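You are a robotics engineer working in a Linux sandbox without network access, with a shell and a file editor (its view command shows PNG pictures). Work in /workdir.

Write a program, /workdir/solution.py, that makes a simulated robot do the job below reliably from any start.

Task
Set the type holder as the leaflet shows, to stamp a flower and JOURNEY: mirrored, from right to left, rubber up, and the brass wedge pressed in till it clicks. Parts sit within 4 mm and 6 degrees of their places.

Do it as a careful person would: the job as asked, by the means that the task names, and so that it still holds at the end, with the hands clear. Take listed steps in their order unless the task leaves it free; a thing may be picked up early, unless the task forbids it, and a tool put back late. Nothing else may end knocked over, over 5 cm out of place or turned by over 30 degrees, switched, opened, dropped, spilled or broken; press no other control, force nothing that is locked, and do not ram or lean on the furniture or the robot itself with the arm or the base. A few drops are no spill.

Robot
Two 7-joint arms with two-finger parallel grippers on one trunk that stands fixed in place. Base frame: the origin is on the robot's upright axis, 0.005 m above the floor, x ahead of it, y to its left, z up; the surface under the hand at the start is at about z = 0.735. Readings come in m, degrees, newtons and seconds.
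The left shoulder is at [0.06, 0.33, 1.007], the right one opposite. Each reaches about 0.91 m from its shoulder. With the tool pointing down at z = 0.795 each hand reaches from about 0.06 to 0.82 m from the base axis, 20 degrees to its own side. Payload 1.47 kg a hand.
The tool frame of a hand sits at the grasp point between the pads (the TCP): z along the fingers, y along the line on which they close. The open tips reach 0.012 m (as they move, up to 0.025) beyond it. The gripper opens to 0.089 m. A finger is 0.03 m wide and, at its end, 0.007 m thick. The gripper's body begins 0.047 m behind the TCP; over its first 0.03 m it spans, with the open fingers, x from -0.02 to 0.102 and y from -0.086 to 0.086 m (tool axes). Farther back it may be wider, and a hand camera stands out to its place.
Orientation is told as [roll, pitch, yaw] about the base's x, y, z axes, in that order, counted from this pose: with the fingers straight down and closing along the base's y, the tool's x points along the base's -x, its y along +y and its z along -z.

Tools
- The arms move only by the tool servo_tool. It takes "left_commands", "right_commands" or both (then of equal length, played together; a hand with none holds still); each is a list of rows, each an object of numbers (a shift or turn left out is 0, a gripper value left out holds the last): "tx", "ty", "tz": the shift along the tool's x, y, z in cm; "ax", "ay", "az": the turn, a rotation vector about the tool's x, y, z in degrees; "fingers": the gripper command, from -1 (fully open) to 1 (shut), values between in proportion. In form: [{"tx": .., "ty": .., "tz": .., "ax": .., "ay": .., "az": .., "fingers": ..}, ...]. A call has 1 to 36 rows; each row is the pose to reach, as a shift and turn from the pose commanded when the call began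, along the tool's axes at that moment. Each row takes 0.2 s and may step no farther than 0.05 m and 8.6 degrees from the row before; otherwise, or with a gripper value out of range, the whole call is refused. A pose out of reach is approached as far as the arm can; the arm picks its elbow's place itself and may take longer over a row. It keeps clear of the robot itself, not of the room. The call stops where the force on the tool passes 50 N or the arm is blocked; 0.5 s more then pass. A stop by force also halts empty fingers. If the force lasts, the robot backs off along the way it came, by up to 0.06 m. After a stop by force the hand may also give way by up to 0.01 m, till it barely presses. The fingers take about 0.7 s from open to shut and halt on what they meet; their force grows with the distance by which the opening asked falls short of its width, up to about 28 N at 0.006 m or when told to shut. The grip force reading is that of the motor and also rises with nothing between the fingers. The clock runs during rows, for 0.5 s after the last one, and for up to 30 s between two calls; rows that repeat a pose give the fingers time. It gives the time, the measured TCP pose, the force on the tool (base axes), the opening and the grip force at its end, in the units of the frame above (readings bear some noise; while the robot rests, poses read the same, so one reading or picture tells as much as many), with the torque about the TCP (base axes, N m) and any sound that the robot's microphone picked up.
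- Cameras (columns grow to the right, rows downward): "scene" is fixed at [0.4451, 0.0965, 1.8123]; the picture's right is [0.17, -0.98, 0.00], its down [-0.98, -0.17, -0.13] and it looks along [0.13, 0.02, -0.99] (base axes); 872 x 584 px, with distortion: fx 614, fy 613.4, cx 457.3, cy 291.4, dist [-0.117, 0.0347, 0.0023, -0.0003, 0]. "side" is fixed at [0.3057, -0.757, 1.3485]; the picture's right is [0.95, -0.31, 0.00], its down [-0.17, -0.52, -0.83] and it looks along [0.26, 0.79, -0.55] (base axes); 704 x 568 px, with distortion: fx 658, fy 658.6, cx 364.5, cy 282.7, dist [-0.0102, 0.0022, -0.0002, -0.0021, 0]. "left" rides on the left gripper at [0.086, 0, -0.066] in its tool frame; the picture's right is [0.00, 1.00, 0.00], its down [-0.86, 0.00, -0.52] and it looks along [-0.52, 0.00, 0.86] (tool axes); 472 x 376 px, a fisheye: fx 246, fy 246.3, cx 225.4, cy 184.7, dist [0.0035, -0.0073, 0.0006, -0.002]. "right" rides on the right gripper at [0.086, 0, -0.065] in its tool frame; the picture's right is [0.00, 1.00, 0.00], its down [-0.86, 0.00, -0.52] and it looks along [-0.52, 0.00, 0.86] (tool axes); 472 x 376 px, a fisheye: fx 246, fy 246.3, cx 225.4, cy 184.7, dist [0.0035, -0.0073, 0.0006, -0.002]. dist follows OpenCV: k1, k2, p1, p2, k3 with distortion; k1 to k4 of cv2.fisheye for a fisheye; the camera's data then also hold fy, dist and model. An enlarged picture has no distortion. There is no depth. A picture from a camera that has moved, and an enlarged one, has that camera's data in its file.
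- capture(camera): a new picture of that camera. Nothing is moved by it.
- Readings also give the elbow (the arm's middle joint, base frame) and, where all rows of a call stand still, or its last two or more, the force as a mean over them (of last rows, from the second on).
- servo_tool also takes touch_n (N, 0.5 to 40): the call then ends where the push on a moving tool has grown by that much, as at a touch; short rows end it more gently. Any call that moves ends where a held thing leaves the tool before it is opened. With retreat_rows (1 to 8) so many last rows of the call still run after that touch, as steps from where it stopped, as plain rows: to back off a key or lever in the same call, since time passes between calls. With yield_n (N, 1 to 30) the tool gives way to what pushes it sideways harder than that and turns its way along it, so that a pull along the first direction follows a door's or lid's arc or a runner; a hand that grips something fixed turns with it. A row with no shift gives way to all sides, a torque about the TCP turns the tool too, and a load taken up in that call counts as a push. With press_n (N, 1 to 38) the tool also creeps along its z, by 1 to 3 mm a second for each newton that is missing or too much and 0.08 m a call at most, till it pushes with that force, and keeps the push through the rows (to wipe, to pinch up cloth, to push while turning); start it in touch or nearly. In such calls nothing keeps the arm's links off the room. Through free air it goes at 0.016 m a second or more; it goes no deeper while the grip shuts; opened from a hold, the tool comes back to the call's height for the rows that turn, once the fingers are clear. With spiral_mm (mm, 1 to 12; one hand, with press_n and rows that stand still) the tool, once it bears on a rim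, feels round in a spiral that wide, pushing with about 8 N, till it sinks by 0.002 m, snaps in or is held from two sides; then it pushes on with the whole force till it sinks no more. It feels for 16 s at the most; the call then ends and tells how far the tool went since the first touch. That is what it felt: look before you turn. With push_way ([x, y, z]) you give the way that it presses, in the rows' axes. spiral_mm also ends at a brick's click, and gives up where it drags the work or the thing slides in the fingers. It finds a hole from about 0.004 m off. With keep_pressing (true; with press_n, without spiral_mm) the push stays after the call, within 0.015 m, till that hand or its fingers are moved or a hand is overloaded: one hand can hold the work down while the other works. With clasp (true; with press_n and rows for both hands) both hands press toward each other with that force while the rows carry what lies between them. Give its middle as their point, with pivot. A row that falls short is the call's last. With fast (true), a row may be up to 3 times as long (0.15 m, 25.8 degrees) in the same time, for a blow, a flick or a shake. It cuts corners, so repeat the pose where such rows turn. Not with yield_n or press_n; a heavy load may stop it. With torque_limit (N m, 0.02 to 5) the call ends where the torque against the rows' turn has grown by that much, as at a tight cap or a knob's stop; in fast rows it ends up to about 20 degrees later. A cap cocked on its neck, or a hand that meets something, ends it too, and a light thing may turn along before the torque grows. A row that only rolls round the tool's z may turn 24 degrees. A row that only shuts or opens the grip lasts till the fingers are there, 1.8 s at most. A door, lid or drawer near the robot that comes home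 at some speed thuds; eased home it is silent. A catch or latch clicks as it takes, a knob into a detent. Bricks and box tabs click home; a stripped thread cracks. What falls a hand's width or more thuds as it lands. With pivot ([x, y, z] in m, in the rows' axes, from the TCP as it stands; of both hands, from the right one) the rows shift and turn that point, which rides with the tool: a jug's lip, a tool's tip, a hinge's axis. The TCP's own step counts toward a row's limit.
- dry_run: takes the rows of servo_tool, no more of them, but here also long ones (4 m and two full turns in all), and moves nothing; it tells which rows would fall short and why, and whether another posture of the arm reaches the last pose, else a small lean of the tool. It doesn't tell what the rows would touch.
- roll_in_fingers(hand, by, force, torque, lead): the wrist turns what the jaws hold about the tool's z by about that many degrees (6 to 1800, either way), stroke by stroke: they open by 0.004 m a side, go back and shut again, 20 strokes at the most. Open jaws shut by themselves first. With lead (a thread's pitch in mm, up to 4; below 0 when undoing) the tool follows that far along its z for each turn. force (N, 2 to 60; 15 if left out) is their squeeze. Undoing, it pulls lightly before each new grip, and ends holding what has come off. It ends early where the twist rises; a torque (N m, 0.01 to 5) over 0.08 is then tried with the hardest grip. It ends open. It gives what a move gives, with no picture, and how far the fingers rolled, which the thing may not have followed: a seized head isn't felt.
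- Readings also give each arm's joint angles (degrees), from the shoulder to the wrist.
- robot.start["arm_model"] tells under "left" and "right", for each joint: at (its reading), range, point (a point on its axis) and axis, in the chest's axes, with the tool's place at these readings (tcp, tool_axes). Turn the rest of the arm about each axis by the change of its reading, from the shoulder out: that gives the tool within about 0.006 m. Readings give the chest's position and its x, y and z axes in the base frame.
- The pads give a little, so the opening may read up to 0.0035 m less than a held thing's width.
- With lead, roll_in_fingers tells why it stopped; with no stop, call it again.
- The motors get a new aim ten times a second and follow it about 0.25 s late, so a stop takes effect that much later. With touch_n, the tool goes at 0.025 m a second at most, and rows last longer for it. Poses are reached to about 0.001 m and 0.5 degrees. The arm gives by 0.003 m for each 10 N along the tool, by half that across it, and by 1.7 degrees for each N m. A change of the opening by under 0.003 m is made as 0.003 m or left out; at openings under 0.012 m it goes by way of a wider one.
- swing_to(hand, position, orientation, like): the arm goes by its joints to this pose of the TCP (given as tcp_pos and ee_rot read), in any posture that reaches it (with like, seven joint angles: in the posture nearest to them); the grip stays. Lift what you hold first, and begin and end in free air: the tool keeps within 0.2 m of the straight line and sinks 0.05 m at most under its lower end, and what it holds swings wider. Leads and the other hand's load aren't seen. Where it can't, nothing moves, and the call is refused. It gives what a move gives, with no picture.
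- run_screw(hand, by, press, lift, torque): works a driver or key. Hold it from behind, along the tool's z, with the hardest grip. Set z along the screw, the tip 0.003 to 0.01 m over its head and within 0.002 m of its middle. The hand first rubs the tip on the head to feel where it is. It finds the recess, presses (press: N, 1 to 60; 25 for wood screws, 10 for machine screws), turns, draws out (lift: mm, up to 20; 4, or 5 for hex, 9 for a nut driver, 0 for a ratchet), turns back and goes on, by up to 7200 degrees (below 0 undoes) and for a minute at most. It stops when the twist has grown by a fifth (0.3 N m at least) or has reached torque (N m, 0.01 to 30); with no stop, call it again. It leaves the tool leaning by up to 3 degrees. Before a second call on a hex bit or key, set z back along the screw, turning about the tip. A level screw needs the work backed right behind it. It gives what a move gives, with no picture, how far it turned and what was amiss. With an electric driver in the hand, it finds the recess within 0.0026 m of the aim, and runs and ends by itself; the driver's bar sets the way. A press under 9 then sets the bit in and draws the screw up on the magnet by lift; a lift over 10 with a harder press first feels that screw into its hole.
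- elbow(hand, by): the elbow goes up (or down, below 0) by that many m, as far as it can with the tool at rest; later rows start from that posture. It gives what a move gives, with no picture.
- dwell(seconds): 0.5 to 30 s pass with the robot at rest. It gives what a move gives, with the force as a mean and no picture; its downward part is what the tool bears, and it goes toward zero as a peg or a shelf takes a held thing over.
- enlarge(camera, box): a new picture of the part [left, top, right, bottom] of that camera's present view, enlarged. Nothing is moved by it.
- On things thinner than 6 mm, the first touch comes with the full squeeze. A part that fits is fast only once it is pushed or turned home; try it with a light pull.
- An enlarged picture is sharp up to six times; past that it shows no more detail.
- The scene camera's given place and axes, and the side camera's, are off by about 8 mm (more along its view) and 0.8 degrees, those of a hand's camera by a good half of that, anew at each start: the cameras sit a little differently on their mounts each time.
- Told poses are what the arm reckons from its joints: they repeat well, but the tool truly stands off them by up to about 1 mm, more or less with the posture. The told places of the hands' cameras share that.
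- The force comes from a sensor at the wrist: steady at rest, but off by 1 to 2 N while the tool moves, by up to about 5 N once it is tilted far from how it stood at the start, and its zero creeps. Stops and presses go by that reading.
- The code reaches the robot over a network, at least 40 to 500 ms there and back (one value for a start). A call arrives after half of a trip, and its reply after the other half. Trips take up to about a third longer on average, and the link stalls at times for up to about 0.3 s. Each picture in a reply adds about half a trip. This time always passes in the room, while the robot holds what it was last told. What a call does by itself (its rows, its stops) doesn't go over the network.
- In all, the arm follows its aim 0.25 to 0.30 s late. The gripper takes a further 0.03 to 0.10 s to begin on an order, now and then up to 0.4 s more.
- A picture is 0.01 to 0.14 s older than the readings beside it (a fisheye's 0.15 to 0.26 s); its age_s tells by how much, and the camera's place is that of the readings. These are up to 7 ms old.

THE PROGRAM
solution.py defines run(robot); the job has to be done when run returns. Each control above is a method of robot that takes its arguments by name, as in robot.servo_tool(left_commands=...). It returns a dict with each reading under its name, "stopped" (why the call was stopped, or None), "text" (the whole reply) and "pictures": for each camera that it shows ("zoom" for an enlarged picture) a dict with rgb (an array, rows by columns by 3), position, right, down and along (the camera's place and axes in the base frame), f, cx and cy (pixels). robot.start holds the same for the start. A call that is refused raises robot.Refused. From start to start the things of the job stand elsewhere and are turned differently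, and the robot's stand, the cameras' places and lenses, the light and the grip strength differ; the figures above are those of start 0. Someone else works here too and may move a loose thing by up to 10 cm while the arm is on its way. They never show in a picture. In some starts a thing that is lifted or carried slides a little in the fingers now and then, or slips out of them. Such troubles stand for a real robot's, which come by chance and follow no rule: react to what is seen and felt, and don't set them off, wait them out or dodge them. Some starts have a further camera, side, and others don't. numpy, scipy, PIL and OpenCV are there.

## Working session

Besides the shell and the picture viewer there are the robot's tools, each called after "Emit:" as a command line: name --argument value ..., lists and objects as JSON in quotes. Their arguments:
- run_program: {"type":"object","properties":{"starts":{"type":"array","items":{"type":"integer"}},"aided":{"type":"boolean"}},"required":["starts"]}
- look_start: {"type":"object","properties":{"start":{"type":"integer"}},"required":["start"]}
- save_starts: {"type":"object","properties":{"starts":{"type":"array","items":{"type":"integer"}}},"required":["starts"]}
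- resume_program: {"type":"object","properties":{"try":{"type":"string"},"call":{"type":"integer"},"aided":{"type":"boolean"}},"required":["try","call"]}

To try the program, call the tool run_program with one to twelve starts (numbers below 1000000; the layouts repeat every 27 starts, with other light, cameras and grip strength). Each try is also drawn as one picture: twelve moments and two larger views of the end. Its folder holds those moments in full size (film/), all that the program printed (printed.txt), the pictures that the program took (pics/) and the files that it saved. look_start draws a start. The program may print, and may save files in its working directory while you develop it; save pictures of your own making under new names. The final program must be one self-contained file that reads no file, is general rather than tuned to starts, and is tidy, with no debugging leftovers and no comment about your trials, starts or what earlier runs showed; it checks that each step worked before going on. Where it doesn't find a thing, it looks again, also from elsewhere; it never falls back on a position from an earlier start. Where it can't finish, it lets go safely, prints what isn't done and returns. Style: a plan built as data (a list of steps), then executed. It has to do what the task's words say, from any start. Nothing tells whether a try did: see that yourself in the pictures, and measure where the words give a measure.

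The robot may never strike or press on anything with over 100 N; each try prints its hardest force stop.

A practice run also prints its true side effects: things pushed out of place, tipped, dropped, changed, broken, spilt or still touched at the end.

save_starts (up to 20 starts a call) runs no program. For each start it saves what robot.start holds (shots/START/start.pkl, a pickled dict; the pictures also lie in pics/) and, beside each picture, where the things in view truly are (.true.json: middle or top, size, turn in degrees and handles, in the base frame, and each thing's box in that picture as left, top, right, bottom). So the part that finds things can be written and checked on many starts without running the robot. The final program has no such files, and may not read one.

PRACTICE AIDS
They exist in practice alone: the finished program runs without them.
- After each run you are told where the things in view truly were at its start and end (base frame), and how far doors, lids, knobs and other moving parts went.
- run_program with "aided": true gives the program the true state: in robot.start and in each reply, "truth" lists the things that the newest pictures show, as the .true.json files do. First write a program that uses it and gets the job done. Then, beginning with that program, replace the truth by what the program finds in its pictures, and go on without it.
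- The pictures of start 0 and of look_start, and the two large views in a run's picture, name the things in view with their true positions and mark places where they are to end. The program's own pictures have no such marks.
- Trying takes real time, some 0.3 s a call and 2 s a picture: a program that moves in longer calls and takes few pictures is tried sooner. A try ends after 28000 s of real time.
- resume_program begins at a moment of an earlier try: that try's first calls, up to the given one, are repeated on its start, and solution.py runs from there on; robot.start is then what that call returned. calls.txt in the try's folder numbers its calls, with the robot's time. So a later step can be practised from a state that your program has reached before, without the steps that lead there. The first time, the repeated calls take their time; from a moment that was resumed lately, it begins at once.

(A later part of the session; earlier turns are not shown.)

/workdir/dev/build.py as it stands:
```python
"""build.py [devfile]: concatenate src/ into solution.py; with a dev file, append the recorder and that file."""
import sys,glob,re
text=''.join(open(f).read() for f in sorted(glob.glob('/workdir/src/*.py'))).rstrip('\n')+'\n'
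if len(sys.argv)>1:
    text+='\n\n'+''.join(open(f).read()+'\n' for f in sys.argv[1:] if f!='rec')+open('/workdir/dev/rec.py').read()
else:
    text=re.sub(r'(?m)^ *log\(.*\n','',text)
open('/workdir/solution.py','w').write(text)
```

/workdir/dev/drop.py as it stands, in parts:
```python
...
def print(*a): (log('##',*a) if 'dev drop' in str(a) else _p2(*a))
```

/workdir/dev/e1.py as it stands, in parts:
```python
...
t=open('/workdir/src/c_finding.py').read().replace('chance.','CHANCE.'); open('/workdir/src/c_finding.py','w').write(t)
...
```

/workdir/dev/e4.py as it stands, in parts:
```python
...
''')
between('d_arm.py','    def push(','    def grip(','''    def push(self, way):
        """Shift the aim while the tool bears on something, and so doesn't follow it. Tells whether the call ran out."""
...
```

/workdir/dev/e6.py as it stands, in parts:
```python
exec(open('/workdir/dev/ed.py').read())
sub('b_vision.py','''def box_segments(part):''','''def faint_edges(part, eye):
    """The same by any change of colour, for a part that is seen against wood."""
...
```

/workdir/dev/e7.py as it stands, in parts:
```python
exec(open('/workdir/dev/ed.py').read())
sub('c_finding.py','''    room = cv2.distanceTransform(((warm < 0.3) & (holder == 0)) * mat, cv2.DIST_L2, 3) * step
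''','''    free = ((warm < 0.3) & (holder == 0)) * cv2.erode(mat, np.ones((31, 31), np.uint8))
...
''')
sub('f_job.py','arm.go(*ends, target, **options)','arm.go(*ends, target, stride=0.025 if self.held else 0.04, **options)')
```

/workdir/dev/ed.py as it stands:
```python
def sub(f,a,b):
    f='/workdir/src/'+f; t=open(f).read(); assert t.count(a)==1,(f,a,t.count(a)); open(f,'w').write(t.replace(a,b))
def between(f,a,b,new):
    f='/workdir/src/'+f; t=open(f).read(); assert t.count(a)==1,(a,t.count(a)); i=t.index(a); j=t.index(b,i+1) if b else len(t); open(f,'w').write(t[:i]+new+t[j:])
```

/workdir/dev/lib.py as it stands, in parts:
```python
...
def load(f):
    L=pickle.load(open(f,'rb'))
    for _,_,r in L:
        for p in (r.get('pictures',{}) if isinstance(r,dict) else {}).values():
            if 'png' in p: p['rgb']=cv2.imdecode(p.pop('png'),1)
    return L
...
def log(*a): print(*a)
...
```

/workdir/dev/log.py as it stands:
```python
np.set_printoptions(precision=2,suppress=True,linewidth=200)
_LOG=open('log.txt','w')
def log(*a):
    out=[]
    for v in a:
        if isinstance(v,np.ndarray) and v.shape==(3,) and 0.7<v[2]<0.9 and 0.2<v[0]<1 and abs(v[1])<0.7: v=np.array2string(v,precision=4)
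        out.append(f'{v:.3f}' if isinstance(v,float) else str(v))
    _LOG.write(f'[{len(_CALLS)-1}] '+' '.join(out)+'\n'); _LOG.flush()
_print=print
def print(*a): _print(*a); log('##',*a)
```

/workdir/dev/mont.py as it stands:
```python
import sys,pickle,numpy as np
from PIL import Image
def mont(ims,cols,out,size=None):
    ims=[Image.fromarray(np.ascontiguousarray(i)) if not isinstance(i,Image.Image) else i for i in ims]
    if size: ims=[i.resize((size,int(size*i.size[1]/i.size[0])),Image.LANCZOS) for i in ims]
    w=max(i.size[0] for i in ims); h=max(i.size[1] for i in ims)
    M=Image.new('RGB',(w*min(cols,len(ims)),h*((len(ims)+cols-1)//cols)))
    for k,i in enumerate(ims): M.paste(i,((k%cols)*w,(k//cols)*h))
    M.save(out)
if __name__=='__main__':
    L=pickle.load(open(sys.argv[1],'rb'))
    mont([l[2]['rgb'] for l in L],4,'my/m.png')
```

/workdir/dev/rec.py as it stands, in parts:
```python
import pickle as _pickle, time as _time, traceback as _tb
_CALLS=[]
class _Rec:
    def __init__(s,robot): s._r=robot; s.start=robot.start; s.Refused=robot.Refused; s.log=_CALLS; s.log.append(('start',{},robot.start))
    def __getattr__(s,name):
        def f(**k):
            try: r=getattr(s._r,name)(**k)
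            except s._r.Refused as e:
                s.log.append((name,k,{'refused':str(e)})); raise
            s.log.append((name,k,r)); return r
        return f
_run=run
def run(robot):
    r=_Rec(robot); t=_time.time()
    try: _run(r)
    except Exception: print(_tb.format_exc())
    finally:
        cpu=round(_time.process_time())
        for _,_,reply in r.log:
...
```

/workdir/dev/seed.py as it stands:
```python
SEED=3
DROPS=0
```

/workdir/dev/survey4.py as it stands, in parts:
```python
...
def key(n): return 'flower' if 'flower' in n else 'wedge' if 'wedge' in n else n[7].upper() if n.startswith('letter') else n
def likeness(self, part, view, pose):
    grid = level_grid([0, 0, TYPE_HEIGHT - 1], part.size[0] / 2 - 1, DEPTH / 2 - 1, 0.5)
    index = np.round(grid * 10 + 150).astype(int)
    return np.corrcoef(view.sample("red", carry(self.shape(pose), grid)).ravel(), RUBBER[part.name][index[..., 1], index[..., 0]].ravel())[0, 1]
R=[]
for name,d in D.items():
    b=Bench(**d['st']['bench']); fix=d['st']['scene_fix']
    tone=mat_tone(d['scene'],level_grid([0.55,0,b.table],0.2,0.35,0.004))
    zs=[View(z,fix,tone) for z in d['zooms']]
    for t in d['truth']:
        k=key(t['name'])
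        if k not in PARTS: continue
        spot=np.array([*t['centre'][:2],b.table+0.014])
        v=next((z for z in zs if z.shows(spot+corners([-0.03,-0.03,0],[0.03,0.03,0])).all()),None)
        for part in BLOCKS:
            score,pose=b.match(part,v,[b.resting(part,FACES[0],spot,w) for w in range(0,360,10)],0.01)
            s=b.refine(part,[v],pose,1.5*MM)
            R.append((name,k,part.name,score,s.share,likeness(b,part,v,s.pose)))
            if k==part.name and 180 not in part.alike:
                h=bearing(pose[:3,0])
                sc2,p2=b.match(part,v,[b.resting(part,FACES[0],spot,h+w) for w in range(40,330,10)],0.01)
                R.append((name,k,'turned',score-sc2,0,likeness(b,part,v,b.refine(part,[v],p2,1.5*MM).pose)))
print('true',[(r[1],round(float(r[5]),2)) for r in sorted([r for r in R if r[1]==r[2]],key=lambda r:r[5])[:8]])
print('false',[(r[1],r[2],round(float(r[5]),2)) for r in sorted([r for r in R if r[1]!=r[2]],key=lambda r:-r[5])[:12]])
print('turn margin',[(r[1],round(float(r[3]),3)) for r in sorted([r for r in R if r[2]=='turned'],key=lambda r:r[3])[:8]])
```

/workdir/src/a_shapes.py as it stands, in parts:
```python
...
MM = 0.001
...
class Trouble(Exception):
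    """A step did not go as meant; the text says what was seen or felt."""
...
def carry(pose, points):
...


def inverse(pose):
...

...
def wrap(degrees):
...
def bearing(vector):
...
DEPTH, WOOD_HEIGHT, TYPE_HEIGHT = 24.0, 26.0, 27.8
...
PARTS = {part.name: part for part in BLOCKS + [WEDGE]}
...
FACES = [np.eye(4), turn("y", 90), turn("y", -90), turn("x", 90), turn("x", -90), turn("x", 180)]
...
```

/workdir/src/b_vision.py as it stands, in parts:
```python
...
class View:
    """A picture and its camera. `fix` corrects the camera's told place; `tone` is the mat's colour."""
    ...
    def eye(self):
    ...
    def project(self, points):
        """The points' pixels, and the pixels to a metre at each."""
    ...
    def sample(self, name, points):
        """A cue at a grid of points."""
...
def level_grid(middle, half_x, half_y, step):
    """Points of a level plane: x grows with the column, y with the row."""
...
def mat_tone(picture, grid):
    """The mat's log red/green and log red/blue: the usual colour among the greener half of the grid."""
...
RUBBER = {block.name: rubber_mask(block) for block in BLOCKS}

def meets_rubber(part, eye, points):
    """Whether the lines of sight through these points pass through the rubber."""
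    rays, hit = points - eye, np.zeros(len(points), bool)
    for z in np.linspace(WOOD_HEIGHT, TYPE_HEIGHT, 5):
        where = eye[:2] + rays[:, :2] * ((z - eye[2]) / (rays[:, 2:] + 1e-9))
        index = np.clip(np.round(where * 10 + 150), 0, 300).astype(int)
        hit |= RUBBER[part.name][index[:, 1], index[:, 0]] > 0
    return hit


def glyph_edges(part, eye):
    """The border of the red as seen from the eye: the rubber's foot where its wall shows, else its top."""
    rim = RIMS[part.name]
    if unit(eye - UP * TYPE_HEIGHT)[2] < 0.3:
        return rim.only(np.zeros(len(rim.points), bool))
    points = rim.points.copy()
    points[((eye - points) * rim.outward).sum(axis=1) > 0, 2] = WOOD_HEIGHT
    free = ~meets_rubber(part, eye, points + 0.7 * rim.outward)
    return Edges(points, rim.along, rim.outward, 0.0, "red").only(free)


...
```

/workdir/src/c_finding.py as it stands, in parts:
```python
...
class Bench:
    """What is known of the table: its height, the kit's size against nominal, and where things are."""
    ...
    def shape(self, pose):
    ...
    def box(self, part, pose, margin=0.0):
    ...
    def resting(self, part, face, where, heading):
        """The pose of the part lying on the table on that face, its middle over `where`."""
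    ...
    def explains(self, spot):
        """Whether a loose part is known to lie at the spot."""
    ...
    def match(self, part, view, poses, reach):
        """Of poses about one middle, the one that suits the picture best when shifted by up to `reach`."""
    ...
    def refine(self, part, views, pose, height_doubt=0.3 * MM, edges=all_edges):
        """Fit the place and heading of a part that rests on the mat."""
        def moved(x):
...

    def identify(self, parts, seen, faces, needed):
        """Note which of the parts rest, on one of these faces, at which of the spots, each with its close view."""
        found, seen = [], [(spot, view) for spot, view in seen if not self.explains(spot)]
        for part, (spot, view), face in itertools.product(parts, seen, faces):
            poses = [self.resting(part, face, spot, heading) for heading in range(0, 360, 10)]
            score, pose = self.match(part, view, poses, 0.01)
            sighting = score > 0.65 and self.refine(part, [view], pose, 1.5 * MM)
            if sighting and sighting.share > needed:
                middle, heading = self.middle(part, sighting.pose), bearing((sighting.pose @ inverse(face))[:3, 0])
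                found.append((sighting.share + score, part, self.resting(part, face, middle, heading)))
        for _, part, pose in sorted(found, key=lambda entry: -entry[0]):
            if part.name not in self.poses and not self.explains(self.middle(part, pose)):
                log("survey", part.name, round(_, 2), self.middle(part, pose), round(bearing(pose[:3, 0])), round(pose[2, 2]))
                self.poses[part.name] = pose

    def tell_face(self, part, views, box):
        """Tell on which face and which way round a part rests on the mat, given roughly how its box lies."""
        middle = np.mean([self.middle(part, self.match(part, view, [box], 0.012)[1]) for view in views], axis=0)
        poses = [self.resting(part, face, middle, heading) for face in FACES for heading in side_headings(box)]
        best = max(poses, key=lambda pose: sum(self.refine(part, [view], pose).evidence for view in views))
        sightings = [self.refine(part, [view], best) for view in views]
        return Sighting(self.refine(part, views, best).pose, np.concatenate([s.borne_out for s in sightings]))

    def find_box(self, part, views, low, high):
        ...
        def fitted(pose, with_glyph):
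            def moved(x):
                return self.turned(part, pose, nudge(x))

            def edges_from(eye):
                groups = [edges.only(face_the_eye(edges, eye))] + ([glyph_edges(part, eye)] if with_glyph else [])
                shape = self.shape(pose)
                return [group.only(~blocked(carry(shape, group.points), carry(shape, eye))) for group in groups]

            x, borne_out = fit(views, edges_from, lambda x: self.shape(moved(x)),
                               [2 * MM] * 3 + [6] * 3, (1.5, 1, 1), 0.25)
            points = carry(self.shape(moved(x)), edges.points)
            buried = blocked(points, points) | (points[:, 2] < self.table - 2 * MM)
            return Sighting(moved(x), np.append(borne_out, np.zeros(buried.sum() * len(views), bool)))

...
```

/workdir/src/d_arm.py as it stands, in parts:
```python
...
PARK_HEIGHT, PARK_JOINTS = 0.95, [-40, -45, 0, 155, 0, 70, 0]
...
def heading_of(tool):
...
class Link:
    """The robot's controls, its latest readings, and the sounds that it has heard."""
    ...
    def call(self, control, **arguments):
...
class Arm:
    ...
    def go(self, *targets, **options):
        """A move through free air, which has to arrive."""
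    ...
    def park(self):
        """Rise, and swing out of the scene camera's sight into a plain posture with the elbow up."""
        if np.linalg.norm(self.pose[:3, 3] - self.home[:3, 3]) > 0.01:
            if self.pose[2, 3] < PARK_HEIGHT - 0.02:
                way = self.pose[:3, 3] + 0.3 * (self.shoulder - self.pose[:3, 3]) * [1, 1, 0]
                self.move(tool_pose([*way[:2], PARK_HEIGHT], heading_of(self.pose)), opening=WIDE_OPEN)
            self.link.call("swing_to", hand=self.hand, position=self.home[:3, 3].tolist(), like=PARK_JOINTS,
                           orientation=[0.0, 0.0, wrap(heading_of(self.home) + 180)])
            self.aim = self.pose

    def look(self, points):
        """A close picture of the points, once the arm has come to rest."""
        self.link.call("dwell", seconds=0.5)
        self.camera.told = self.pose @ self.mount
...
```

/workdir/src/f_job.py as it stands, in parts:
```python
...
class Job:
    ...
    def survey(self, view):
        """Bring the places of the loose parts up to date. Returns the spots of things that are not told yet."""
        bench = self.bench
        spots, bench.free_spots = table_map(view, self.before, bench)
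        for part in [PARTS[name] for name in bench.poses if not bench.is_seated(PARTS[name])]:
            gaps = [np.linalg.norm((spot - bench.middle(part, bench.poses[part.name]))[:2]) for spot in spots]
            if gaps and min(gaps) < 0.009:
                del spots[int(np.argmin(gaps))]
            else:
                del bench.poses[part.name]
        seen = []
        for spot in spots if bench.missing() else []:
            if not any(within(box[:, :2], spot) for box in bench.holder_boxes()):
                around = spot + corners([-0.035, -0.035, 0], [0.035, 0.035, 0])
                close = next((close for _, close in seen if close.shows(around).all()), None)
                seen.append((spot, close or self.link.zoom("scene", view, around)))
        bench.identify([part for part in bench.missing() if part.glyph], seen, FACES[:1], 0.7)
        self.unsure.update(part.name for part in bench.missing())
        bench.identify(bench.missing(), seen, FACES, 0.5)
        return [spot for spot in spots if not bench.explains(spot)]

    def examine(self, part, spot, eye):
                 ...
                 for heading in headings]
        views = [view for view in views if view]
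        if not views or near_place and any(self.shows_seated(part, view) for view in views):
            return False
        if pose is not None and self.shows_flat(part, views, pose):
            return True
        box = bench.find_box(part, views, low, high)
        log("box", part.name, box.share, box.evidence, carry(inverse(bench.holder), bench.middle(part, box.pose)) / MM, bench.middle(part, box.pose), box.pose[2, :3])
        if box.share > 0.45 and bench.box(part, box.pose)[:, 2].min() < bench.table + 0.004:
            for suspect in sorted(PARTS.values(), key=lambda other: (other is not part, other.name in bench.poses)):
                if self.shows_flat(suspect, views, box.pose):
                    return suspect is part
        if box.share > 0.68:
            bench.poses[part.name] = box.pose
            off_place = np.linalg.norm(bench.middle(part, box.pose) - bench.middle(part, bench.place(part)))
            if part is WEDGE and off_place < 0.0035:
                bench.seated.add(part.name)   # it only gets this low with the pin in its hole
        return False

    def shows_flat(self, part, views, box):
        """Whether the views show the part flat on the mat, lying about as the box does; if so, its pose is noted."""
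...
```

```bash
cd /workdir && python3 - <<'E'
import sys; sys.path.insert(0,'dev')
from ed import *
between('c_finding.py','    def identify(self','    def tell_face','''    def likeness(self, part, view, pose):
        """How well the red on an upright block's top agrees with its glyph, as a correlation."""
        grid = level_grid([0, 0, TYPE_HEIGHT - 1], part.size[0] / 2 - 1, DEPTH / 2 - 1, 0.5)
        red = view.sample("red", carry(self.shape(pose), grid))
        return np.corrcoef(red.ravel(), is_rubber(part, grid).ravel())[0, 1]

    def identify(self, parts, seen, by_glyph):
        """Note which parts rest at which spots, each with its close view: upright by their glyph, or by shape."""
        found, seen = [], [(spot, view) for spot, view in seen if not self.explains(spot)]
        for part, (spot, view), face in itertools.product(parts, seen, FACES[:1] if by_glyph else FACES):
            poses = [self.resting(part, face, spot, heading) for heading in range(0, 360, 10)]
            score, pose = self.match(part, view, poses, 0.01)
            if score > 0.65:
                sighting = self.refine(part, [view], pose, 1.5 * MM)
                merit, needed = (self.likeness(part, view, sighting.pose), 0.78) if by_glyph else (sighting.share, 0.5)
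                middle, heading = self.middle(part, sighting.pose), bearing((sighting.pose @ inverse(face))[:3, 0])
                if merit > needed:
                    found.append((merit + score, part, self.resting(part, face, middle, heading)))
        for _, part, pose in sorted(found, key=lambda entry: -entry[0]):
            if part.name not in self.poses and not self.explains(self.middle(part, pose)):
                log("survey", part.name, round(_, 2), self.middle(part, pose), round(bearing(pose[:3, 0])), round(pose[2, 2]))
                self.poses[part.name] = pose

''')
between('b_vision.py','def meets_rubber','def glyph_edges','''def is_rubber(part, points):
    """Whether the points lie within the glyph, as seen from above."""
    index = np.clip(np.round(points * 10 + 150), 0, 300).astype(int)
    return RUBBER[part.name][index[..., 1], index[..., 0]] > 0


def meets_rubber(part, eye, points):
    """Whether the lines of sight through these points pass through the rubber."""
    rays = points - eye
    return np.any([is_rubber(part, eye + rays * (z - eye[2]) / (rays[:, 2:] + 1e-9))
                   for z in np.linspace(WOOD_HEIGHT, TYPE_HEIGHT, 5)], axis=0)


''')
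sub('f_job.py','if part.glyph], seen, FACES[:1], 0.7)','if part.glyph], seen, by_glyph=True)')
sub('f_job.py','seen, FACES, 0.5)','seen, by_glyph=False)')
sub('c_finding.py','''            points = carry(self.shape(moved(x)), edges.points)
''','''            points = carry(self.shape(moved(x)), np.vstack([edges.points, (edges.points + part.middle) / 2]))
''')
sub('f_job.py','''        if box.share > 0.45 and bench.box(part, box.pose)[:, 2].min() < bench.table + 0.004:
            for suspect in sorted(PARTS.values(), key=lambda other: (other is not part, other.name in bench.poses)):
                if self.shows_flat(suspect, views, box.pose):
''','''        if box.share > 0.45 and bench.box(part, box.pose)[:, 2].min() < bench.table + 0.004:
            pose = box.pose
        if pose is not None:
            known = bench.poses.keys() - self.unsure | bench.seated
            for suspect in sorted(PARTS.values(), key=lambda other: (other is not part, other.name in known)):
                if self.shows_flat(suspect, views, pose):
''')
sub('d_arm.py','''            self.link.call("swing_to", hand=self.hand, position=self.home[:3, 3].tolist(), like=PARK_JOINTS,
                           orientation=[0.0, 0.0, wrap(heading_of(self.home) + 180)])
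            self.aim = self.pose
''','''            try:
                self.link.call("swing_to", hand=self.hand, position=self.home[:3, 3].tolist(), like=PARK_JOINTS,
                               orientation=[0.0, 0.0, wrap(heading_of(self.home) + 180)])
            except Trouble:
                self.go(self.home)
            self.aim = self.pose
''')
open('dev/refuse.py','w').write('''# dev: refuse some swings
_call=Link.call; _rr=np.random.default_rng(5)
def _refusing(self,control,**k):
    if control=='swing_to' and (_rr.random()<0.25 or len(_CALLS)<3 and int(self.robot.start['left_tcp_pos'][0]*1e4)%2):
        log('dev refusal',k['hand']); raise Trouble('dev refusal')
    return _call(self,control,**k)
Link.call=_refusing
''')
E
ls runs/019_start57/pics | grep png | head -28 | tr '\n' ' '; echo; ls runs/020_start57/pics | grep png | head -28 | tr '\n' ' '
cat > dev/survey5.py <<'E'
import sys; sys.path.insert(0,'/workdir/dev')
import lib
from lib import *
lib.log=lambda *a:None
D=pickle.load(open('/workdir/dev/surveys.pkl','rb'))
def key(n): return 'flower' if 'flower' in n else 'wedge' if 'wedge' in n else n[7].upper() if n.startswith('letter') else n
for name,d in D.items():
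    b=Bench(**d['st']['bench']); fix=d['st']['scene_fix']
    tone=mat_tone(d['scene'],level_grid([0.55,0,b.table],0.2,0.35,0.004))
    zs=[View(z,fix,tone) for z in d['zooms']]
    job=Job.__new__(Job); job.bench=b; job.before=View(d['before'],fix,tone); job.unsure=set()
    class Lk:
        def zoom(s,*a): return zs.pop(0)
    job.link=Lk(); left=job.survey(View(d['scene'],fix,tone))
    T={key(t['name']):t for t in d['truth']}
    print(name,len(b.poses),job.unsure,len(left),'err',round(max(np.linalg.norm(b.middle(PARTS[k],p)-T[k]['centre']) for k,p in b.poses.items())/MM,1),
      round(max(min(abs(wrap(bearing(p[:3,0])+a-T[k]['yaw'])) for a in PARTS[k].alike) for k,p in b.poses.items() if k!='wedge'),1))
E
python3 dev/survey5.py
```

```text
000_left.png 000_right.png 000_scene.png 000_side.png 004_scene.png 007_zoom.png 011_zoom.png 014_zoom.png 018_zoom.png 021_zoom.png 025_zoom.png 028_zoom.png 032_zoom.png 037_zoom.png 041_zoom.png 044_zoom.png 048_zoom.png 051_zoom.png 055_zoom.png 058_zoom.png 062_zoom.png 065_scene.png 066_zoom.png 067_scene.png 068_zoom.png 069_zoom.png 070_zoom.png 071_zoom.png 
000_left.png 000_right.png 000_scene.png 000_side.png 004_scene.png 008_zoom.png 011_zoom.png 015_zoom.png 019_zoom.png 022_zoom.png 026_zoom.png 029_zoom.png 033_zoom.png 039_zoom.png 043_zoom.png 047_zoom.png 050_zoom.png 054_zoom.png 057_zoom.png 061_zoom.png 064_zoom.png 067_scene.png 068_zoom.png 069_scene.png 070_zoom.png 071_zoom.png 072_zoom.png 073_zoom.png 018_start27 9 {'wedge'} 0 err 4.1 2.4
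018_start28 9 {'wedge'} 1 err 3.7 3.1
018_start29 9 {'wedge'} 0 err 1.9 1.3
018_start30 9 {'wedge'} 0 err 3.1 2.4
018_start31 9 {'wedge'} 1 err 1.2 0.9
018_start32 9 {'wedge'} 0 err 2.6 0.6
018_start33 9 {'wedge'} 0 err 1.2 1.4
018_start34 9 {'wedge'} 0 err 4.8 3.0
018_start36 9 {'wedge'} 0 err 2.1 1.9
018_start37 9 {'wedge'} 0 err 3.3 2.1
018_start38 9 {'wedge'} 0 err 2.2 3.6
018_start39 9 {'wedge'} 0 err 2.4 2.8
020_start41 9 {'wedge'} 0 err 3.6 1.9
020_start57 9 {'wedge'} 1 err 1.4 3.2
```

```bash
cd /workdir && printf 'SEED=4\nDROPS=1\n' > dev/seed.py && python3 dev/build.py dev/log.py dev/seed.py dev/drop.py dev/refuse.py && df -h /workdir | tail -1
```

```text
/dev/vda        252G  5.8G   76G   8% /
```

Emit:
run_program --starts '[19,57,59,60,61,62]' --aided true

```text
start 19: the program ran to its end; ended at 1419 s after 853 calls; force stops 0; side effects: none; picture: runs/021_start19/film.png
truly, at the start (base frame, m): flower type block middle [0.436, 0.045, 0.756], turned 6.0 degrees; letter j type block middle [0.652, -0.078, 0.756], turned 95.0 degrees; letter o type block middle [0.445, -0.085, 0.756], turned 121.0 degrees; letter u type block middle [0.543, -0.237, 0.756], turned 58.0 degrees; letter r type block middle [0.665, -0.15, 0.756], turned 112.0 degrees; letter n type block middle [0.399, -0.184, 0.756], turned 5.0 degrees; letter e type block middle [0.67, -0.239, 0.756], turned -102.0 degrees; letter y type block middle [0.515, 0.143, 0.756], turned 8.0 degrees; brass wedge middle [0.506, -0.022, 0.75], turned -128.0 degrees; type holder middle [0.563, -0.099, 0.754], turned -96.0 degrees; leaflet middle [0.843, -0.058, 0.871], turned -88.0 degrees
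truly, at the end (base frame, m): flower type block middle [0.556, -0.17, 0.768], turned 174.0 degrees; letter j type block middle [0.558, -0.152, 0.768], turned -96.0 degrees; letter o type block middle [0.56, -0.133, 0.768], turned 83.0 degrees; letter u type block middle [0.563, -0.113, 0.768], turned -97.0 degrees; letter r type block middle [0.564, -0.094, 0.768], turned -97.0 degrees; letter n type block middle [0.567, -0.075, 0.768], turned -97.0 degrees; letter e type block middle [0.569, -0.057, 0.768], turned -97.0 degrees; letter y type block middle [0.571, -0.041, 0.768], turned -97.0 degrees; brass wedge middle [0.572, -0.024, 0.765], turned -97.0 degrees
Done.
real 920 cpu 67

start 57: the program ran to its end; ended at 951 s after 564 calls; force stops 0; side effects: none; picture: runs/021_start57/film.png
truly, at the start (base frame, m): flower type block middle [0.8, 0.079, 0.762], turned 129.0 degrees; letter j type block middle [0.627, -0.35, 0.762], turned 165.0 degrees; letter o type block middle [0.676, -0.148, 0.762], turned -135.0 degrees; letter u type block middle [0.635, -0.296, 0.762], turned -42.0 degrees; letter r type block middle [0.473, 0.015, 0.762], turned -42.0 degrees; letter n type block middle [0.479, -0.214, 0.762], turned -53.0 degrees; letter e type block middle [0.453, -0.141, 0.762], turned 127.0 degrees; letter y type block middle [0.704, 0.209, 0.762], turned 117.0 degrees; brass wedge middle [0.721, 0.076, 0.756], turned -67.0 degrees; type holder middle [0.571, -0.11, 0.76], turned -92.0 degrees
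truly, at the end (base frame, m): flower type block middle [0.568, -0.186, 0.774], turned 178.0 degrees; letter j type block middle [0.569, -0.166, 0.774], turned -92.0 degrees; letter o type block middle [0.569, -0.147, 0.774], turned 88.0 degrees; letter u type block middle [0.706, -0.208, 0.758], turned 52.0 degrees; letter r type block middle [0.473, 0.015, 0.762], turned -42.0 degrees; letter n type block middle [0.479, -0.214, 0.762], turned -53.0 degrees; letter e type block middle [0.453, -0.141, 0.762], turned 127.0 degrees; letter y type block middle [0.704, 0.209, 0.762], turned 117.0 degrees; brass wedge middle [0.721, 0.076, 0.756], turned -67.0 degrees
set the U block: the U was not found
set the U block: the U was not found
set the U block: the U was not found
set the U block: the U was not found
set the U block: the U was not found
set the U block: the U was not found
set the U block: the U was not found
set the U block: the U was not found
set the U block: the U was not found
Not done: set the U block; set the R block; set the N block; set the E block; set the Y block; set the wedge on its pin; press the wedge in till it clicks; take the hands away and look over the stamp
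real 683 cpu 120

start 59: the program ran to its end; ended at 1993 s after 1102 calls; force stops 0; side effects: none; picture: runs/021_start59/film.png
truly, at the start (base frame, m): flower type block middle [0.719, -0.021, 0.748], turned 83.0 degrees; letter j type block middle [0.724, -0.242, 0.748], turned -65.0 degrees; letter o type block middle [0.566, 0.109, 0.748], turned 158.0 degrees; letter u type block middle [0.578, -0.319, 0.748], turned -145.0 degrees; letter r type block middle [0.674, -0.148, 0.748], turned 61.0 degrees; letter n type block middle [0.736, -0.453, 0.748], turned 23.0 degrees; letter e type block middle [0.727, -0.15, 0.748], turned -127.0 degrees; letter y type block middle [0.533, 0.004, 0.748], turned -98.0 degrees; brass wedge middle [0.562, 0.162, 0.741], turned -158.0 degrees; type holder middle [0.624, -0.114, 0.745], turned -94.0 degrees; leaflet middle [0.892, -0.142, 0.857], turned -99.0 degrees
truly, at the end (base frame, m): flower type block middle [0.619, -0.187, 0.759], turned 176.0 degrees; letter j type block middle [0.621, -0.168, 0.759], turned -94.0 degrees; letter o type block middle [0.621, -0.149, 0.759], turned -94.0 degrees; letter u type block middle [0.623, -0.127, 0.759], turned -94.0 degrees; letter r type block middle [0.625, -0.108, 0.759], turned -94.0 degrees; letter n type block middle [0.626, -0.088, 0.759], turned -94.0 degrees; letter e type block middle [0.627, -0.07, 0.759], turned -94.0 degrees; letter y type block middle [0.628, -0.052, 0.759], turned -94.0 degrees; brass wedge middle [0.629, -0.035, 0.757], turned -94.0 degrees
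set the flower block: the part slipped out of the right hand
set the flower block: the flower was not found
set the J block: the part slipped out of the left hand
set the J block: the part slipped out of the right hand
set the Y block: the part slipped out of the right hand
set the wedge on its pin: the part slipped out of the right hand
set the wedge on its pin: the part slipped out of the right hand
Done.
real 1312 cpu 93

start 60: the program ran to its end; ended at 1241 s after 744 calls; force stops 0; side effects: none; picture: runs/021_start60/film.png
truly, at the start (base frame, m): flower type block middle [0.482, -0.019, 0.748], turned 177.0 degrees; letter j type block middle [0.724, -0.114, 0.748], turned -95.0 degrees; letter o type block middle [0.43, 0.033, 0.748], turned 117.0 degrees; letter u type block middle [0.712, -0.267, 0.748], turned 55.0 degrees; letter r type block middle [0.719, 0.104, 0.748], turned 160.0 degrees; letter n type block middle [0.562, -0.248, 0.748], turned 30.0 degrees; letter e type block middle [0.692, -0.074, 0.748], turned 89.0 degrees; letter y type block middle [0.639, 0.047, 0.748], turned 161.0 degrees; brass wedge middle [0.634, 0.129, 0.742], turned 22.0 degrees; type holder middle [0.602, -0.111, 0.746], turned -95.0 degrees
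truly, at the end (base frame, m): flower type block middle [0.398, -0.114, 0.748], turned -179.0 degrees; letter j type block middle [0.598, -0.163, 0.76], turned -94.0 degrees; letter o type block middle [0.43, 0.033, 0.748], turned 117.0 degrees; letter u type block middle [0.712, -0.267, 0.748], turned 55.0 degrees; letter r type block middle [0.719, 0.104, 0.748], turned 160.0 degrees; letter n type block middle [0.562, -0.248, 0.748], turned 30.0 degrees; letter e type block middle [0.692, -0.074, 0.748], turned 89.0 degrees; letter y type block middle [0.639, 0.047, 0.748], turned 161.0 degrees; brass wedge middle [0.634, 0.129, 0.742], turned 22.0 degrees
set the J block: the fingers shut without the J between them
recover: the part slipped out of the right hand
set the J block: the fingers shut without the J between them
recover: the part slipped out of the right hand
set the flower block: the flower does not go into the channel
set the flower block: the flower does not go into the channel
set the flower block: the flower does not go into the channel
set the flower block: the flower does not go into the channel
set the flower block: the flower does not go into the channel
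set the flower block: the flower does not go into the channel
set the flower block: the flower does not go into the channel
set the flower block: the flower does not go into the channel
Not done: set the flower block; set the O block; set the U block; set the R block; set the N block; set the E block; set the Y block; set the wedge on its pin; press the wedge in till it clicks; take the hands away and look over the stamp
real 843 cpu 61

start 61: the program ran to its end; ended at 1844 s after 1074 calls; force stops 0; side effects: none; picture: runs/021_start61/film.png
truly, at the start (base frame, m): flower type block middle [0.619, 0.122, 0.747], turned -1.0 degrees; letter j type block middle [0.657, -0.435, 0.747], turned 91.0 degrees; letter o type block middle [0.567, 0.051, 0.747], turned 164.0 degrees; letter u type block middle [0.568, -0.419, 0.747], turned -21.0 degrees; letter r type block middle [0.651, -0.009, 0.747], turned -174.0 degrees; letter n type block middle [0.595, -0.314, 0.747], turned -35.0 degrees; letter e type block middle [0.438, -0.227, 0.747], turned 125.0 degrees; letter y type block middle [0.473, -0.129, 0.747], turned -144.0 degrees; brass wedge middle [0.661, 0.165, 0.74], turned 121.0 degrees; type holder middle [0.578, -0.132, 0.744], turned -93.0 degrees; leaflet middle [0.851, -0.157, 0.869], turned -91.0 degrees
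truly, at the end (base frame, m): flower type block middle [0.574, -0.206, 0.758], turned 87.0 degrees; letter j type block middle [0.576, -0.186, 0.758], turned -93.0 degrees; letter o type block middle [0.577, -0.168, 0.758], turned 87.0 degrees; letter u type block middle [0.578, -0.146, 0.758], turned -93.0 degrees; letter r type block middle [0.579, -0.127, 0.758], turned -93.0 degrees; letter n type block middle [0.58, -0.108, 0.758], turned 87.0 degrees; letter e type block middle [0.581, -0.088, 0.758], turned -93.0 degrees; letter y type block middle [0.582, -0.072, 0.758], turned -93.0 degrees; brass wedge middle [0.583, -0.054, 0.756], turned 86.0 degrees
set the O block: a finger met something beside the O
set the N block: the left hand fell 128 mm short (None)
set the wedge on its pin: the part slipped out of the right hand
Done.
real 1222 cpu 93

start 62: the program ran to its end; ended at 1713 s after 1011 calls; force stops 0; side effects: none; picture: runs/021_start62/film.png
truly, at the start (base frame, m): flower type block middle [0.491, -0.061, 0.762], turned -117.0 degrees; letter j type block middle [0.715, -0.161, 0.762], turned 114.0 degrees; letter o type block middle [0.477, -0.137, 0.762], turned -83.0 degrees; letter u type block middle [0.69, -0.366, 0.762], turned -9.0 degrees; letter r type block middle [0.696, -0.071, 0.762], turned 96.0 degrees; letter n type block middle [0.587, -0.41, 0.762], turned 33.0 degrees; letter e type block middle [0.48, -0.296, 0.762], turned -84.0 degrees; letter y type block middle [0.646, 0.052, 0.762], turned 123.0 degrees; brass wedge middle [0.806, 0.1, 0.756], turned 52.0 degrees; type holder middle [0.593, -0.115, 0.76], turned -96.0 degrees
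truly, at the end (base frame, m): flower type block middle [0.586, -0.189, 0.774], turned 174.0 degrees; letter j type block middle [0.588, -0.169, 0.774], turned -96.0 degrees; letter o type block middle [0.59, -0.151, 0.774], turned 84.0 degrees; letter u type block middle [0.592, -0.129, 0.774], turned -96.0 degrees; letter r type block middle [0.594, -0.11, 0.774], turned -96.0 degrees; letter n type block middle [0.596, -0.09, 0.774], turned -96.0 degrees; letter e type block middle [0.598, -0.071, 0.774], turned -96.0 degrees; letter y type block middle [0.6, -0.054, 0.774], turned -96.0 degrees; brass wedge middle [0.601, -0.037, 0.771], turned -96.0 degrees
set the O block: the part slipped out of the right hand
set the O block: the O is not where it was seen
set the O block: the part slipped out of the right hand
set the R block: the part slipped out of the right hand
set the R block: the right hand fell 20 mm short (None)
set the N block: the part slipped out of the right hand
set the E block: the part slipped out of the right hand
Done.
real 1129 cpu 57
```

```bash
cd /workdir && n=$(grep -n "U was not found" runs/021_start57/log.txt | head -1 | cut -d: -f1); sed -n "$((n-22)),$((n+6))p" runs/021_start57/log.txt | cut -c1-170; echo ------; n=$(grep -n "fingers shut without the J" runs/021_start60/log.txt | head -1 | cut -d: -f1); sed -n "$((n-16)),$((n+75))p" runs/021_start60/log.txt | grep -v refusal| cut -c1-170
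```

```text
[288] relocate O 1.000 [0.4  0.43 0.5 ] 1.056
[292] grip O right 24.800 24.973 [0.11 0.75 0.4 ] [-0.4 -0.3  0.1] [  5.8  29.9  45.  119.6 -31.3  42.7  70.8]
[296] in hand 0.990 [-1.26 -0.63 -1.08  0.03  0.12  0.03]
[296] holder [ 0.   -0.22  0.02] 41 48
[298]    14.000 [-3.64  0.3  13.85]  [ 0.71 -0.18  0.2 ]
[299]    3.000 [-3.32 -0.1   3.15]  [ 0.32 -0.49  0.2 ]
[300]    3.000 [ 0.19 -0.32  3.05]  [ 0.41 -0.19  0.3 ]
[301]    -3.000 [ 0.18 -0.09 -0.45] STOP [ 0.33 -0.79  0.7 ]
[305] seated O [-0.52 -0.61 -0.11] 0.164 share 100
[309] inspect flower 1.000 [-0.05 -0.33 -0.16]
[309] inspect J 1.000 [ 0.07 -0.29  0.48]
[309] inspect O 1.000 [-0.34 -0.54 -0.05]
[309] move U right seating 2.000 0.039 [ 0.5704 -0.1249  0.7597]
[312] relocate U 1.000 [-0.11 -0.21  0.45] 0.526
[316] grip U right 24.800 24.973 [0.29 0.74 0.25] [-0.5 -0.5  0.5] [-13.8  34.   19.9 103.1 -15.5  45.6  56. ]
[319] ## set the U block: dev drop
[323] truth U [0.706, -0.208, 0.758] [ 93. 138.  10.] 52.000 90
[336] box U 0.148 -276 [ 456.91 -253.08   64.15] [ 0.3034 -0.5591  0.8118] [-0.72 -0.58 -0.37]
[346] seated U [ 8.79 -1.95 -0.22] 0.619 share 17
[346] seated U [ 0.21  1.   -1.29] 1.400 share 19
[346] seated U [ 8.65 -0.94  0.96] 0.629 share 18
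[346] box U 0.464 -30 [17.09 -0.85 51.77] [ 0.5695 -0.1275  0.7994] [-0.08 -1.   -0.05]
[346] ## set the U block: the U was not found
[350] truth U [0.706, -0.208, 0.758] [ 93. 138.  10.] 52.000 90
[363] box U 0.148 -276 [ 467.73 -259.99   60.03] [ 0.2962 -0.5697  0.8077] [ 0.71 -0.55 -0.44]
[376] box U 0.189 -247 [ 446.66 -304.25   66.24] [ 0.2526 -0.5472  0.8139] [-0.31 -0.91 -0.29]
[386] seated U [ 8.89 -2.05 -0.07] 0.732 share 19
[386] seated U [ 0.28  0.97 -1.16] 1.362 share 20
[386] seated U [ 8.56 -0.95  0.94] 0.568 share 18
------
[118]    3.000 [ 0.22 -0.01  2.39]  [-0.35  0.57 -0.2 ]
[119]    -3.000 [-0.49  0.13 -0.61] STOP [-0.25  0.58  0.  ]
[123] seated flower [-0.27  0.16 -0.4 ] 0.643 share 100
[127] inspect flower 0.834 [-1.55 -0.02 -0.15]
[127] move J right seating 3.200 0.038 [ 0.5977 -0.1627  0.7468]
[130] relocate J 1.000 [ 0.18 -1.51  0.43] 0.399
[134] grip J right 23.500 23.570 [ 0.41  0.55 -1.67] [ 1.1 -0.3  0.4] [  9.1  63.4  19.9  52.9 -19.4  66.2 -58.2]
[137] ## set the J block: dev drop
[141] truth J [0.601, -0.155, 0.759] [45.  3. 24.] -8.000 90
[151] seated J [ 8.48 -1.5  -0.06] 0.404 share 19
[151] seated J [10.25 -0.41  0.54] 0.174 share 34
[151] seated J [10.27 -0.2   0.08] 0.271 share 12
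[151] box J 0.895 227 [44.    2.27 24.03] [ 0.6007 -0.1541  0.7594] [-0.81  0.59 -0.01]
[151] move J right rescuing 11.500 0.041 [ 0.4137 -0.07    0.7483]
[156] grip J right 0.000 27.389 [ 1.14  3.92 -9.34] [ 2.5 -0.9 14. ] [-34.2  58.4  67.6  99.8 -60.1  64.9 -29.1]
[156] ## set the J block: the fingers shut without the J between them
[157] lost [ 0.6018 -0.153   0.8352]
[157] ## recover: the part slipped out of the right hand
[161] truth J [0.6, -0.156, 0.758] [46.  2. 23.] -5.000 90
[171] seated J [ 8.65 -0.35 -0.46] 0.170 share 16
[171] seated J [10.04 -0.62  0.95] 1.281 share 30
[171] seated J [ 9.3  -1.61  0.01] 0.286 share 9
[171] box J 0.901 218 [45.7   1.89 23.55] [ 0.6001 -0.1557  0.7589] [-0.82  0.58 -0.01]
[171] move J right rescuing 16.000 0.041 [ 0.4583 -0.06    0.7482]
[177] grip J right 0.000 27.453 [-0.38 -4.26 -8.76] [ 2.6 -0.9 13.6] [-114.9  -50.2  122.3  100.4   49.6   57.8   83. ]
[177] ## set the J block: the fingers shut without the J between them
[178] lost [ 0.6006 -0.1497  0.835 ]
[178] ## recover: the part slipped out of the right hand
[182] truth J [0.599, -0.156, 0.758] [46.  1. 23.] -6.000 90
[192] seated J [ 9.93 -1.42 -0.23] 0.186 share 17
[192] seated J [ 9.93 -0.68  1.48] 1.296 share 28
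[192] seated J [ 8.82 -2.38  0.31] 1.447 share 10
[192] box J 0.894 216 [45.44  0.51 23.81] [ 0.5988 -0.1554  0.7592] [ 0.84 -0.53 -0.01]
[192] move J right rescuing 21.400 0.042 [ 0.4136 -0.0703  0.7479]
[197] grip J right 23.500 28.013 [-0.16 -0.28  0.68] [0.5 0.  1.7] [-29.6  51.   58.3 101.5 -51.1  58.4 -36.3]
[201] put [-0.34 -0.28 -0.32] [-19.9  23.8  55.3 136.  -35.1  35.2  63. ]
[206] truth J [0.598, -0.156, 0.758] [46. -0. 23.] -5.000 90
[208] survey J 1.380 [ 0.3751 -0.0665  0.749 ] 89 -1
[220] examine J 4 0.625 [ 0.3734 -0.0749  0.7477] [ 0. -0. -1.]
[220] box J 0.724 152 [ -26.57 -231.15   12.29] [ 0.3735 -0.0653  0.7477] [-0.01 -0.   -1.  ]
[220] examine J 4 0.625 [ 0.3734 -0.0749  0.7477] [-0.  0. -1.]
[220] examine wedge 4 0.559 [ 0.3732 -0.0746  0.7465] [0. 0. 1.]
[220] examine flower 4 1.000 [ 0.3734 -0.07    0.7492] [0. 0. 1.]
[230] seated J [10.87  0.33 -0.48] 0.138 share 5
[230] seated J [ 8.18  0.88 -1.13] 0.283 share 27
[230] seated J [ 5.83 -1.92  0.15] 0.378 share 12
[230] box J 0.935 337 [45.58 -0.46 23.25] [ 0.5978 -0.1554  0.7586] [-0.86  0.51  0.01]
[230] move J right rescuing 3.000 0.041 [ 0.48   -0.0423  0.7475]
[235] grip J right 27.300 27.302 [0.02 0.43 0.95] [-0.2 -0.3  1.3] [-115.6  -49.6  123.6  101.8   48.8   56.9   -6.8]
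[239] put [ 0.18 -0.12 -0.14] [-92.5 -41.7 122.1 118.   48.4  48.5   0.9]
[244] truth J [0.481, -0.057, 0.742] [ -43. -125.    7.] -104.000 90
[246] survey J 1.960 [ 0.4819 -0.0553  0.7425] -91 0
[258] examine J 4 0.979 [ 0.4805 -0.0563  0.7424] [-0.01 -1.    0.  ]
[261] move J left tipping 6.600 0.038 [ 0.44   -0.1516  0.7366]
[264] relocate J 0.980 [-0.32 -0.2   0.22] 0.014
[268] grip J left 23.500 23.570 [ 0.17 -0.73 -0.12] [-0.4  0.3  0.3] [ 28.5  52.6  30.1  77.5 -37.5  75.5 -23.1]
[272] put [0.56 0.46 0.44] [-20.   74.3  58.3 123.  -31.   -9.6 -57.4]
[277] truth J [0.442, -0.152, 0.748] [  54. -156.   13.] -90.000 0
[279] survey J 1.870 [ 0.4431 -0.1503  0.749 ] -90 1
[280] move J right seating 1.800 0.038 [ 0.5977 -0.1627  0.7468]
[283] relocate J 1.000 [-1.5  -1.16  0.43] 0.082
[287] grip J right 23.500 23.570 [ 0.13 -0.29  0.44] [ 0.1 -0.3  0.3] [ 11.   12.6  14.7 138.2  -6.2  29.8 -59.5]
[291] in hand 1.000 [ 0.27 -0.82 -0.63 -0.01  0.98 -0.21]
[291] holder [0.   0.33 0.  ] 23 48
[293]    13.300 [-3.34 -0.17 13.39]  [0.  0.  0.4]
[294]    3.000 [-3.58  0.31  2.89]  [-0.1  -0.01  0.2 ]
[295]    3.000 [-0.3  -0.54  3.09]  [ 0.02 -0.2  -0.1 ]
[296]    -3.000 [ 0.15  0.03 -0.41] STOP [-0.02  0.2   0.9 ]
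[300] seated J [-0.53  0.14 -0.1 ] 0.479 share 95
[304] inspect J 0.814 [-0.95  0.28 -0.54]
[304] move flower right seating 1.700 0.038 [ 0.5962 -0.1816  0.7468]
[307] relocate flower 1.000 [ 0.41 -0.1   0.3 ] 0.003
[311] grip flower right 23.500 23.570 [ 0.65 -0.39 -0.05] [-0.1  0.1  0.3] [ -4.5  14.   41.9 140.6 -18.6  30.2  54.1]
[315] in hand 1.000 [ 1.45 -0.52 -1.14  0.03 -0.07 -0.21]
[315] holder [-0.   -0.01  0.22] 40 44
[317]    13.300 [-3.33  0.5  26.31] STOP [ 0.307 -0.076  0.8  ]
[321] in hand 1.000 [-0.24  0.15  0.21  0.02 -0.12 -0.09]
[321] holder [-0.    0.02  0.27] 44 45
[323]    13.300 [-5.37 -0.22 26.38] STOP [ 0.31 -0.08  0.7 ]
[327] in hand 1.000 [ 0.76 -0.87 -0.22  0.02  0.06 -0.05]
[327] holder [-0.    0.13  0.17] 35 45
[329]    13.300 [-4.97  0.19 26.1 ] STOP [-0.01  0.1   0.3 ]
[330] ## set the flower block: the flower does not go into the channel
[334] put [-0.2   0.92 -1.47] [ -5.7  14.5  43.  140.4 -19.5  30.3  54.7]
[339] truth flower [0.375, -0.069, 0.748] [ -23. -229.   13.] -91.000 0
[341] survey flower 1.800 [ 0.3767 -0.068   0.749 ] -2 1
[353] examine flower 4 1.000 [ 0.3748 -0.0689  0.749 ] [0. 0. 1.]
[356] inspect J 0.898 [-1.19  0.42 -1.09]
[356] move flower right seating 1.800 0.038 [ 0.5962 -0.1816  0.7468]
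```

```bash
cd /workdir && grep -B7 "mm short" runs/021_start6[12]/log.txt | cut -d- -f2- | cut -c1-170; grep -B16 "flower was not found" runs/021_start59/log.txt | cut -c1-170;  grep -A6 "flower was not found" runs/021_start59/log.txt | cut -c1-170
```

```text
[646] inspect J 1.000 [0.36 0.58 0.48]
[646] inspect O 1.000 [-0.04  0.44  0.25]
[646] inspect U 1.000 [-0.44  0.3   0.45]
[646] inspect R 1.000 [-0.92  0.27  0.34]
[646] move N left seating 1.300 0.038 [ 0.58   -0.1065  0.7442]
[649] relocate N 1.000 [ 1.2  -4.32  0.28] 0.236
[653] grip N left 24.000 24.248 [0.42 1.13 0.14] [-0.4 -0.1  0.5] [  80.    65.   -57.9   75.7 -124.4  -68.8  108.1]
runs/021_start61/log.txt:[655] ## set the N block: the left hand fell 128 mm short (None)
-
[503] inspect flower 1.000 [-0.08  1.02 -0.1 ]
[503] inspect J 1.000 [0.04 0.84 0.52]
[503] inspect O 1.000 [0.27 0.79 0.49]
[503] inspect U 1.000 [ 0.43  0.75 -0.35]
[503] move R right seating 1.400 0.038 [ 0.5932 -0.11    0.7591]
[506] relocate R 1.000 [-0.46 -0.3   0.55] 0.095
[510] grip R right 24.400 24.382 [ 0.06  0.96 -0.54] [ 0.2 -0.3  0.7] [  72.8   57.4  -54.9   84.8 -130.   -64.5   98.4]
runs/021_start62/log.txt:[512] ## set the R block: the right hand fell 20 mm short (None)
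[95] survey flower 1.880 [ 0.4972 -0.0541  0.7467] 21 1
[104] examine flower 3 0.000 [ 0.4989 -0.0574  0.7448] [-0.93 -0.36  0.  ]
[104] box flower 0.196 -99 [ -44.15 -113.14   71.11] [ 0.514  -0.0621  0.8037] [ 0.04 -0.01 -1.  ]
[104] examine flower 3 0.000 [ 0.4989 -0.0574  0.7448] [-0.93 -0.36  0.  ]
[104] examine wedge 3 0.000 [ 0.5029 -0.0588  0.7443] [0. 0. 1.]
[104] examine J 3 0.000 [ 0.5016 -0.0548  0.7448] [-0.93 -0.36  0.  ]
[104] examine O 3 0.000 [ 0.5002 -0.0571  0.7441] [-0.93 -0.36  0.  ]
[104] examine U 3 0.000 [ 0.5022 -0.0568  0.7426] [-0.93 -0.36  0.  ]
[104] examine R 3 0.000 [ 0.4979 -0.0558  0.7419] [-0.93 -0.36  0.  ]
[104] examine N 3 0.000 [ 0.5026 -0.0561  0.7433] [-0.93 -0.36  0.  ]
[104] examine E 3 0.000 [ 0.4972 -0.0541  0.7407] [-0.93 -0.36  0.  ]
[104] examine Y 3 0.000 [ 0.4976 -0.0548  0.7413] [-0.93 -0.36  0.  ]
[114] seated flower [-0.  0.  0.] 0.000 share 0
[114] seated flower [ 2.06  0.18 -0.52] 1.092 share 11
[114] seated flower [ 1.93  0.01 -0.7 ] 1.020 share 10
[114] box flower 0.435 -48 [74.57  0.87 24.24] [ 0.6192 -0.1887  0.7568] [-0.99  0.07  0.1 ]
[114] ## set the flower block: the flower was not found
[114] ## set the flower block: the flower was not found
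[118] truth flower [0.449, 0.027, 0.748] [-128. -184.   15.] 107.000 0
[119] survey flower 1.880 [0.45   0.0271 0.7467] 17 1
[132] examine flower 4 0.997 [0.449  0.0267 0.7472] [0. 0. 1.]
[133] dev refusal left
[135] move flower right seating 1.800 0.038 [ 0.6184 -0.1884  0.7444]
[138] relocate flower 1.000 [0.44 0.3  0.19] 0.212
```

```bash
cd /workdir && cat > dev/t57.py <<'E'
import sys; sys.path.insert(0,'/workdir/dev')
from lib import *
L=load('/workdir/runs/021_start57/calls.pkl')
D=pickle.load(open('/workdir/dev/surveys.pkl','rb'))['020_start57']
b=Bench(**D['st']['bench'])
pic=L[323][2]['pictures']['scene']
v=View(pic,D['st']['scene_fix'],mat_tone(pic,level_grid([0.55,0,b.table],0.2,0.35,0.004)))
im=cv2.resize(pic['rgb'],None,fx=1.6,fy=1.6)
for u in v.project(b.leaflet[b.leaflet[:,2]<b.table+0.001])[0]: cv2.circle(im,tuple(int(a) for a in (u+0.5)*1.6),1,(0,255,255),-1)
print(b.leaflet[0],b.leaflet[:,0].min())
mont([im],1,'/workdir/my/t57.png')
E
python3 dev/t57.py
```

```text
[ 0.7238 -0.426   0.7478] 0.7238058618380367
```

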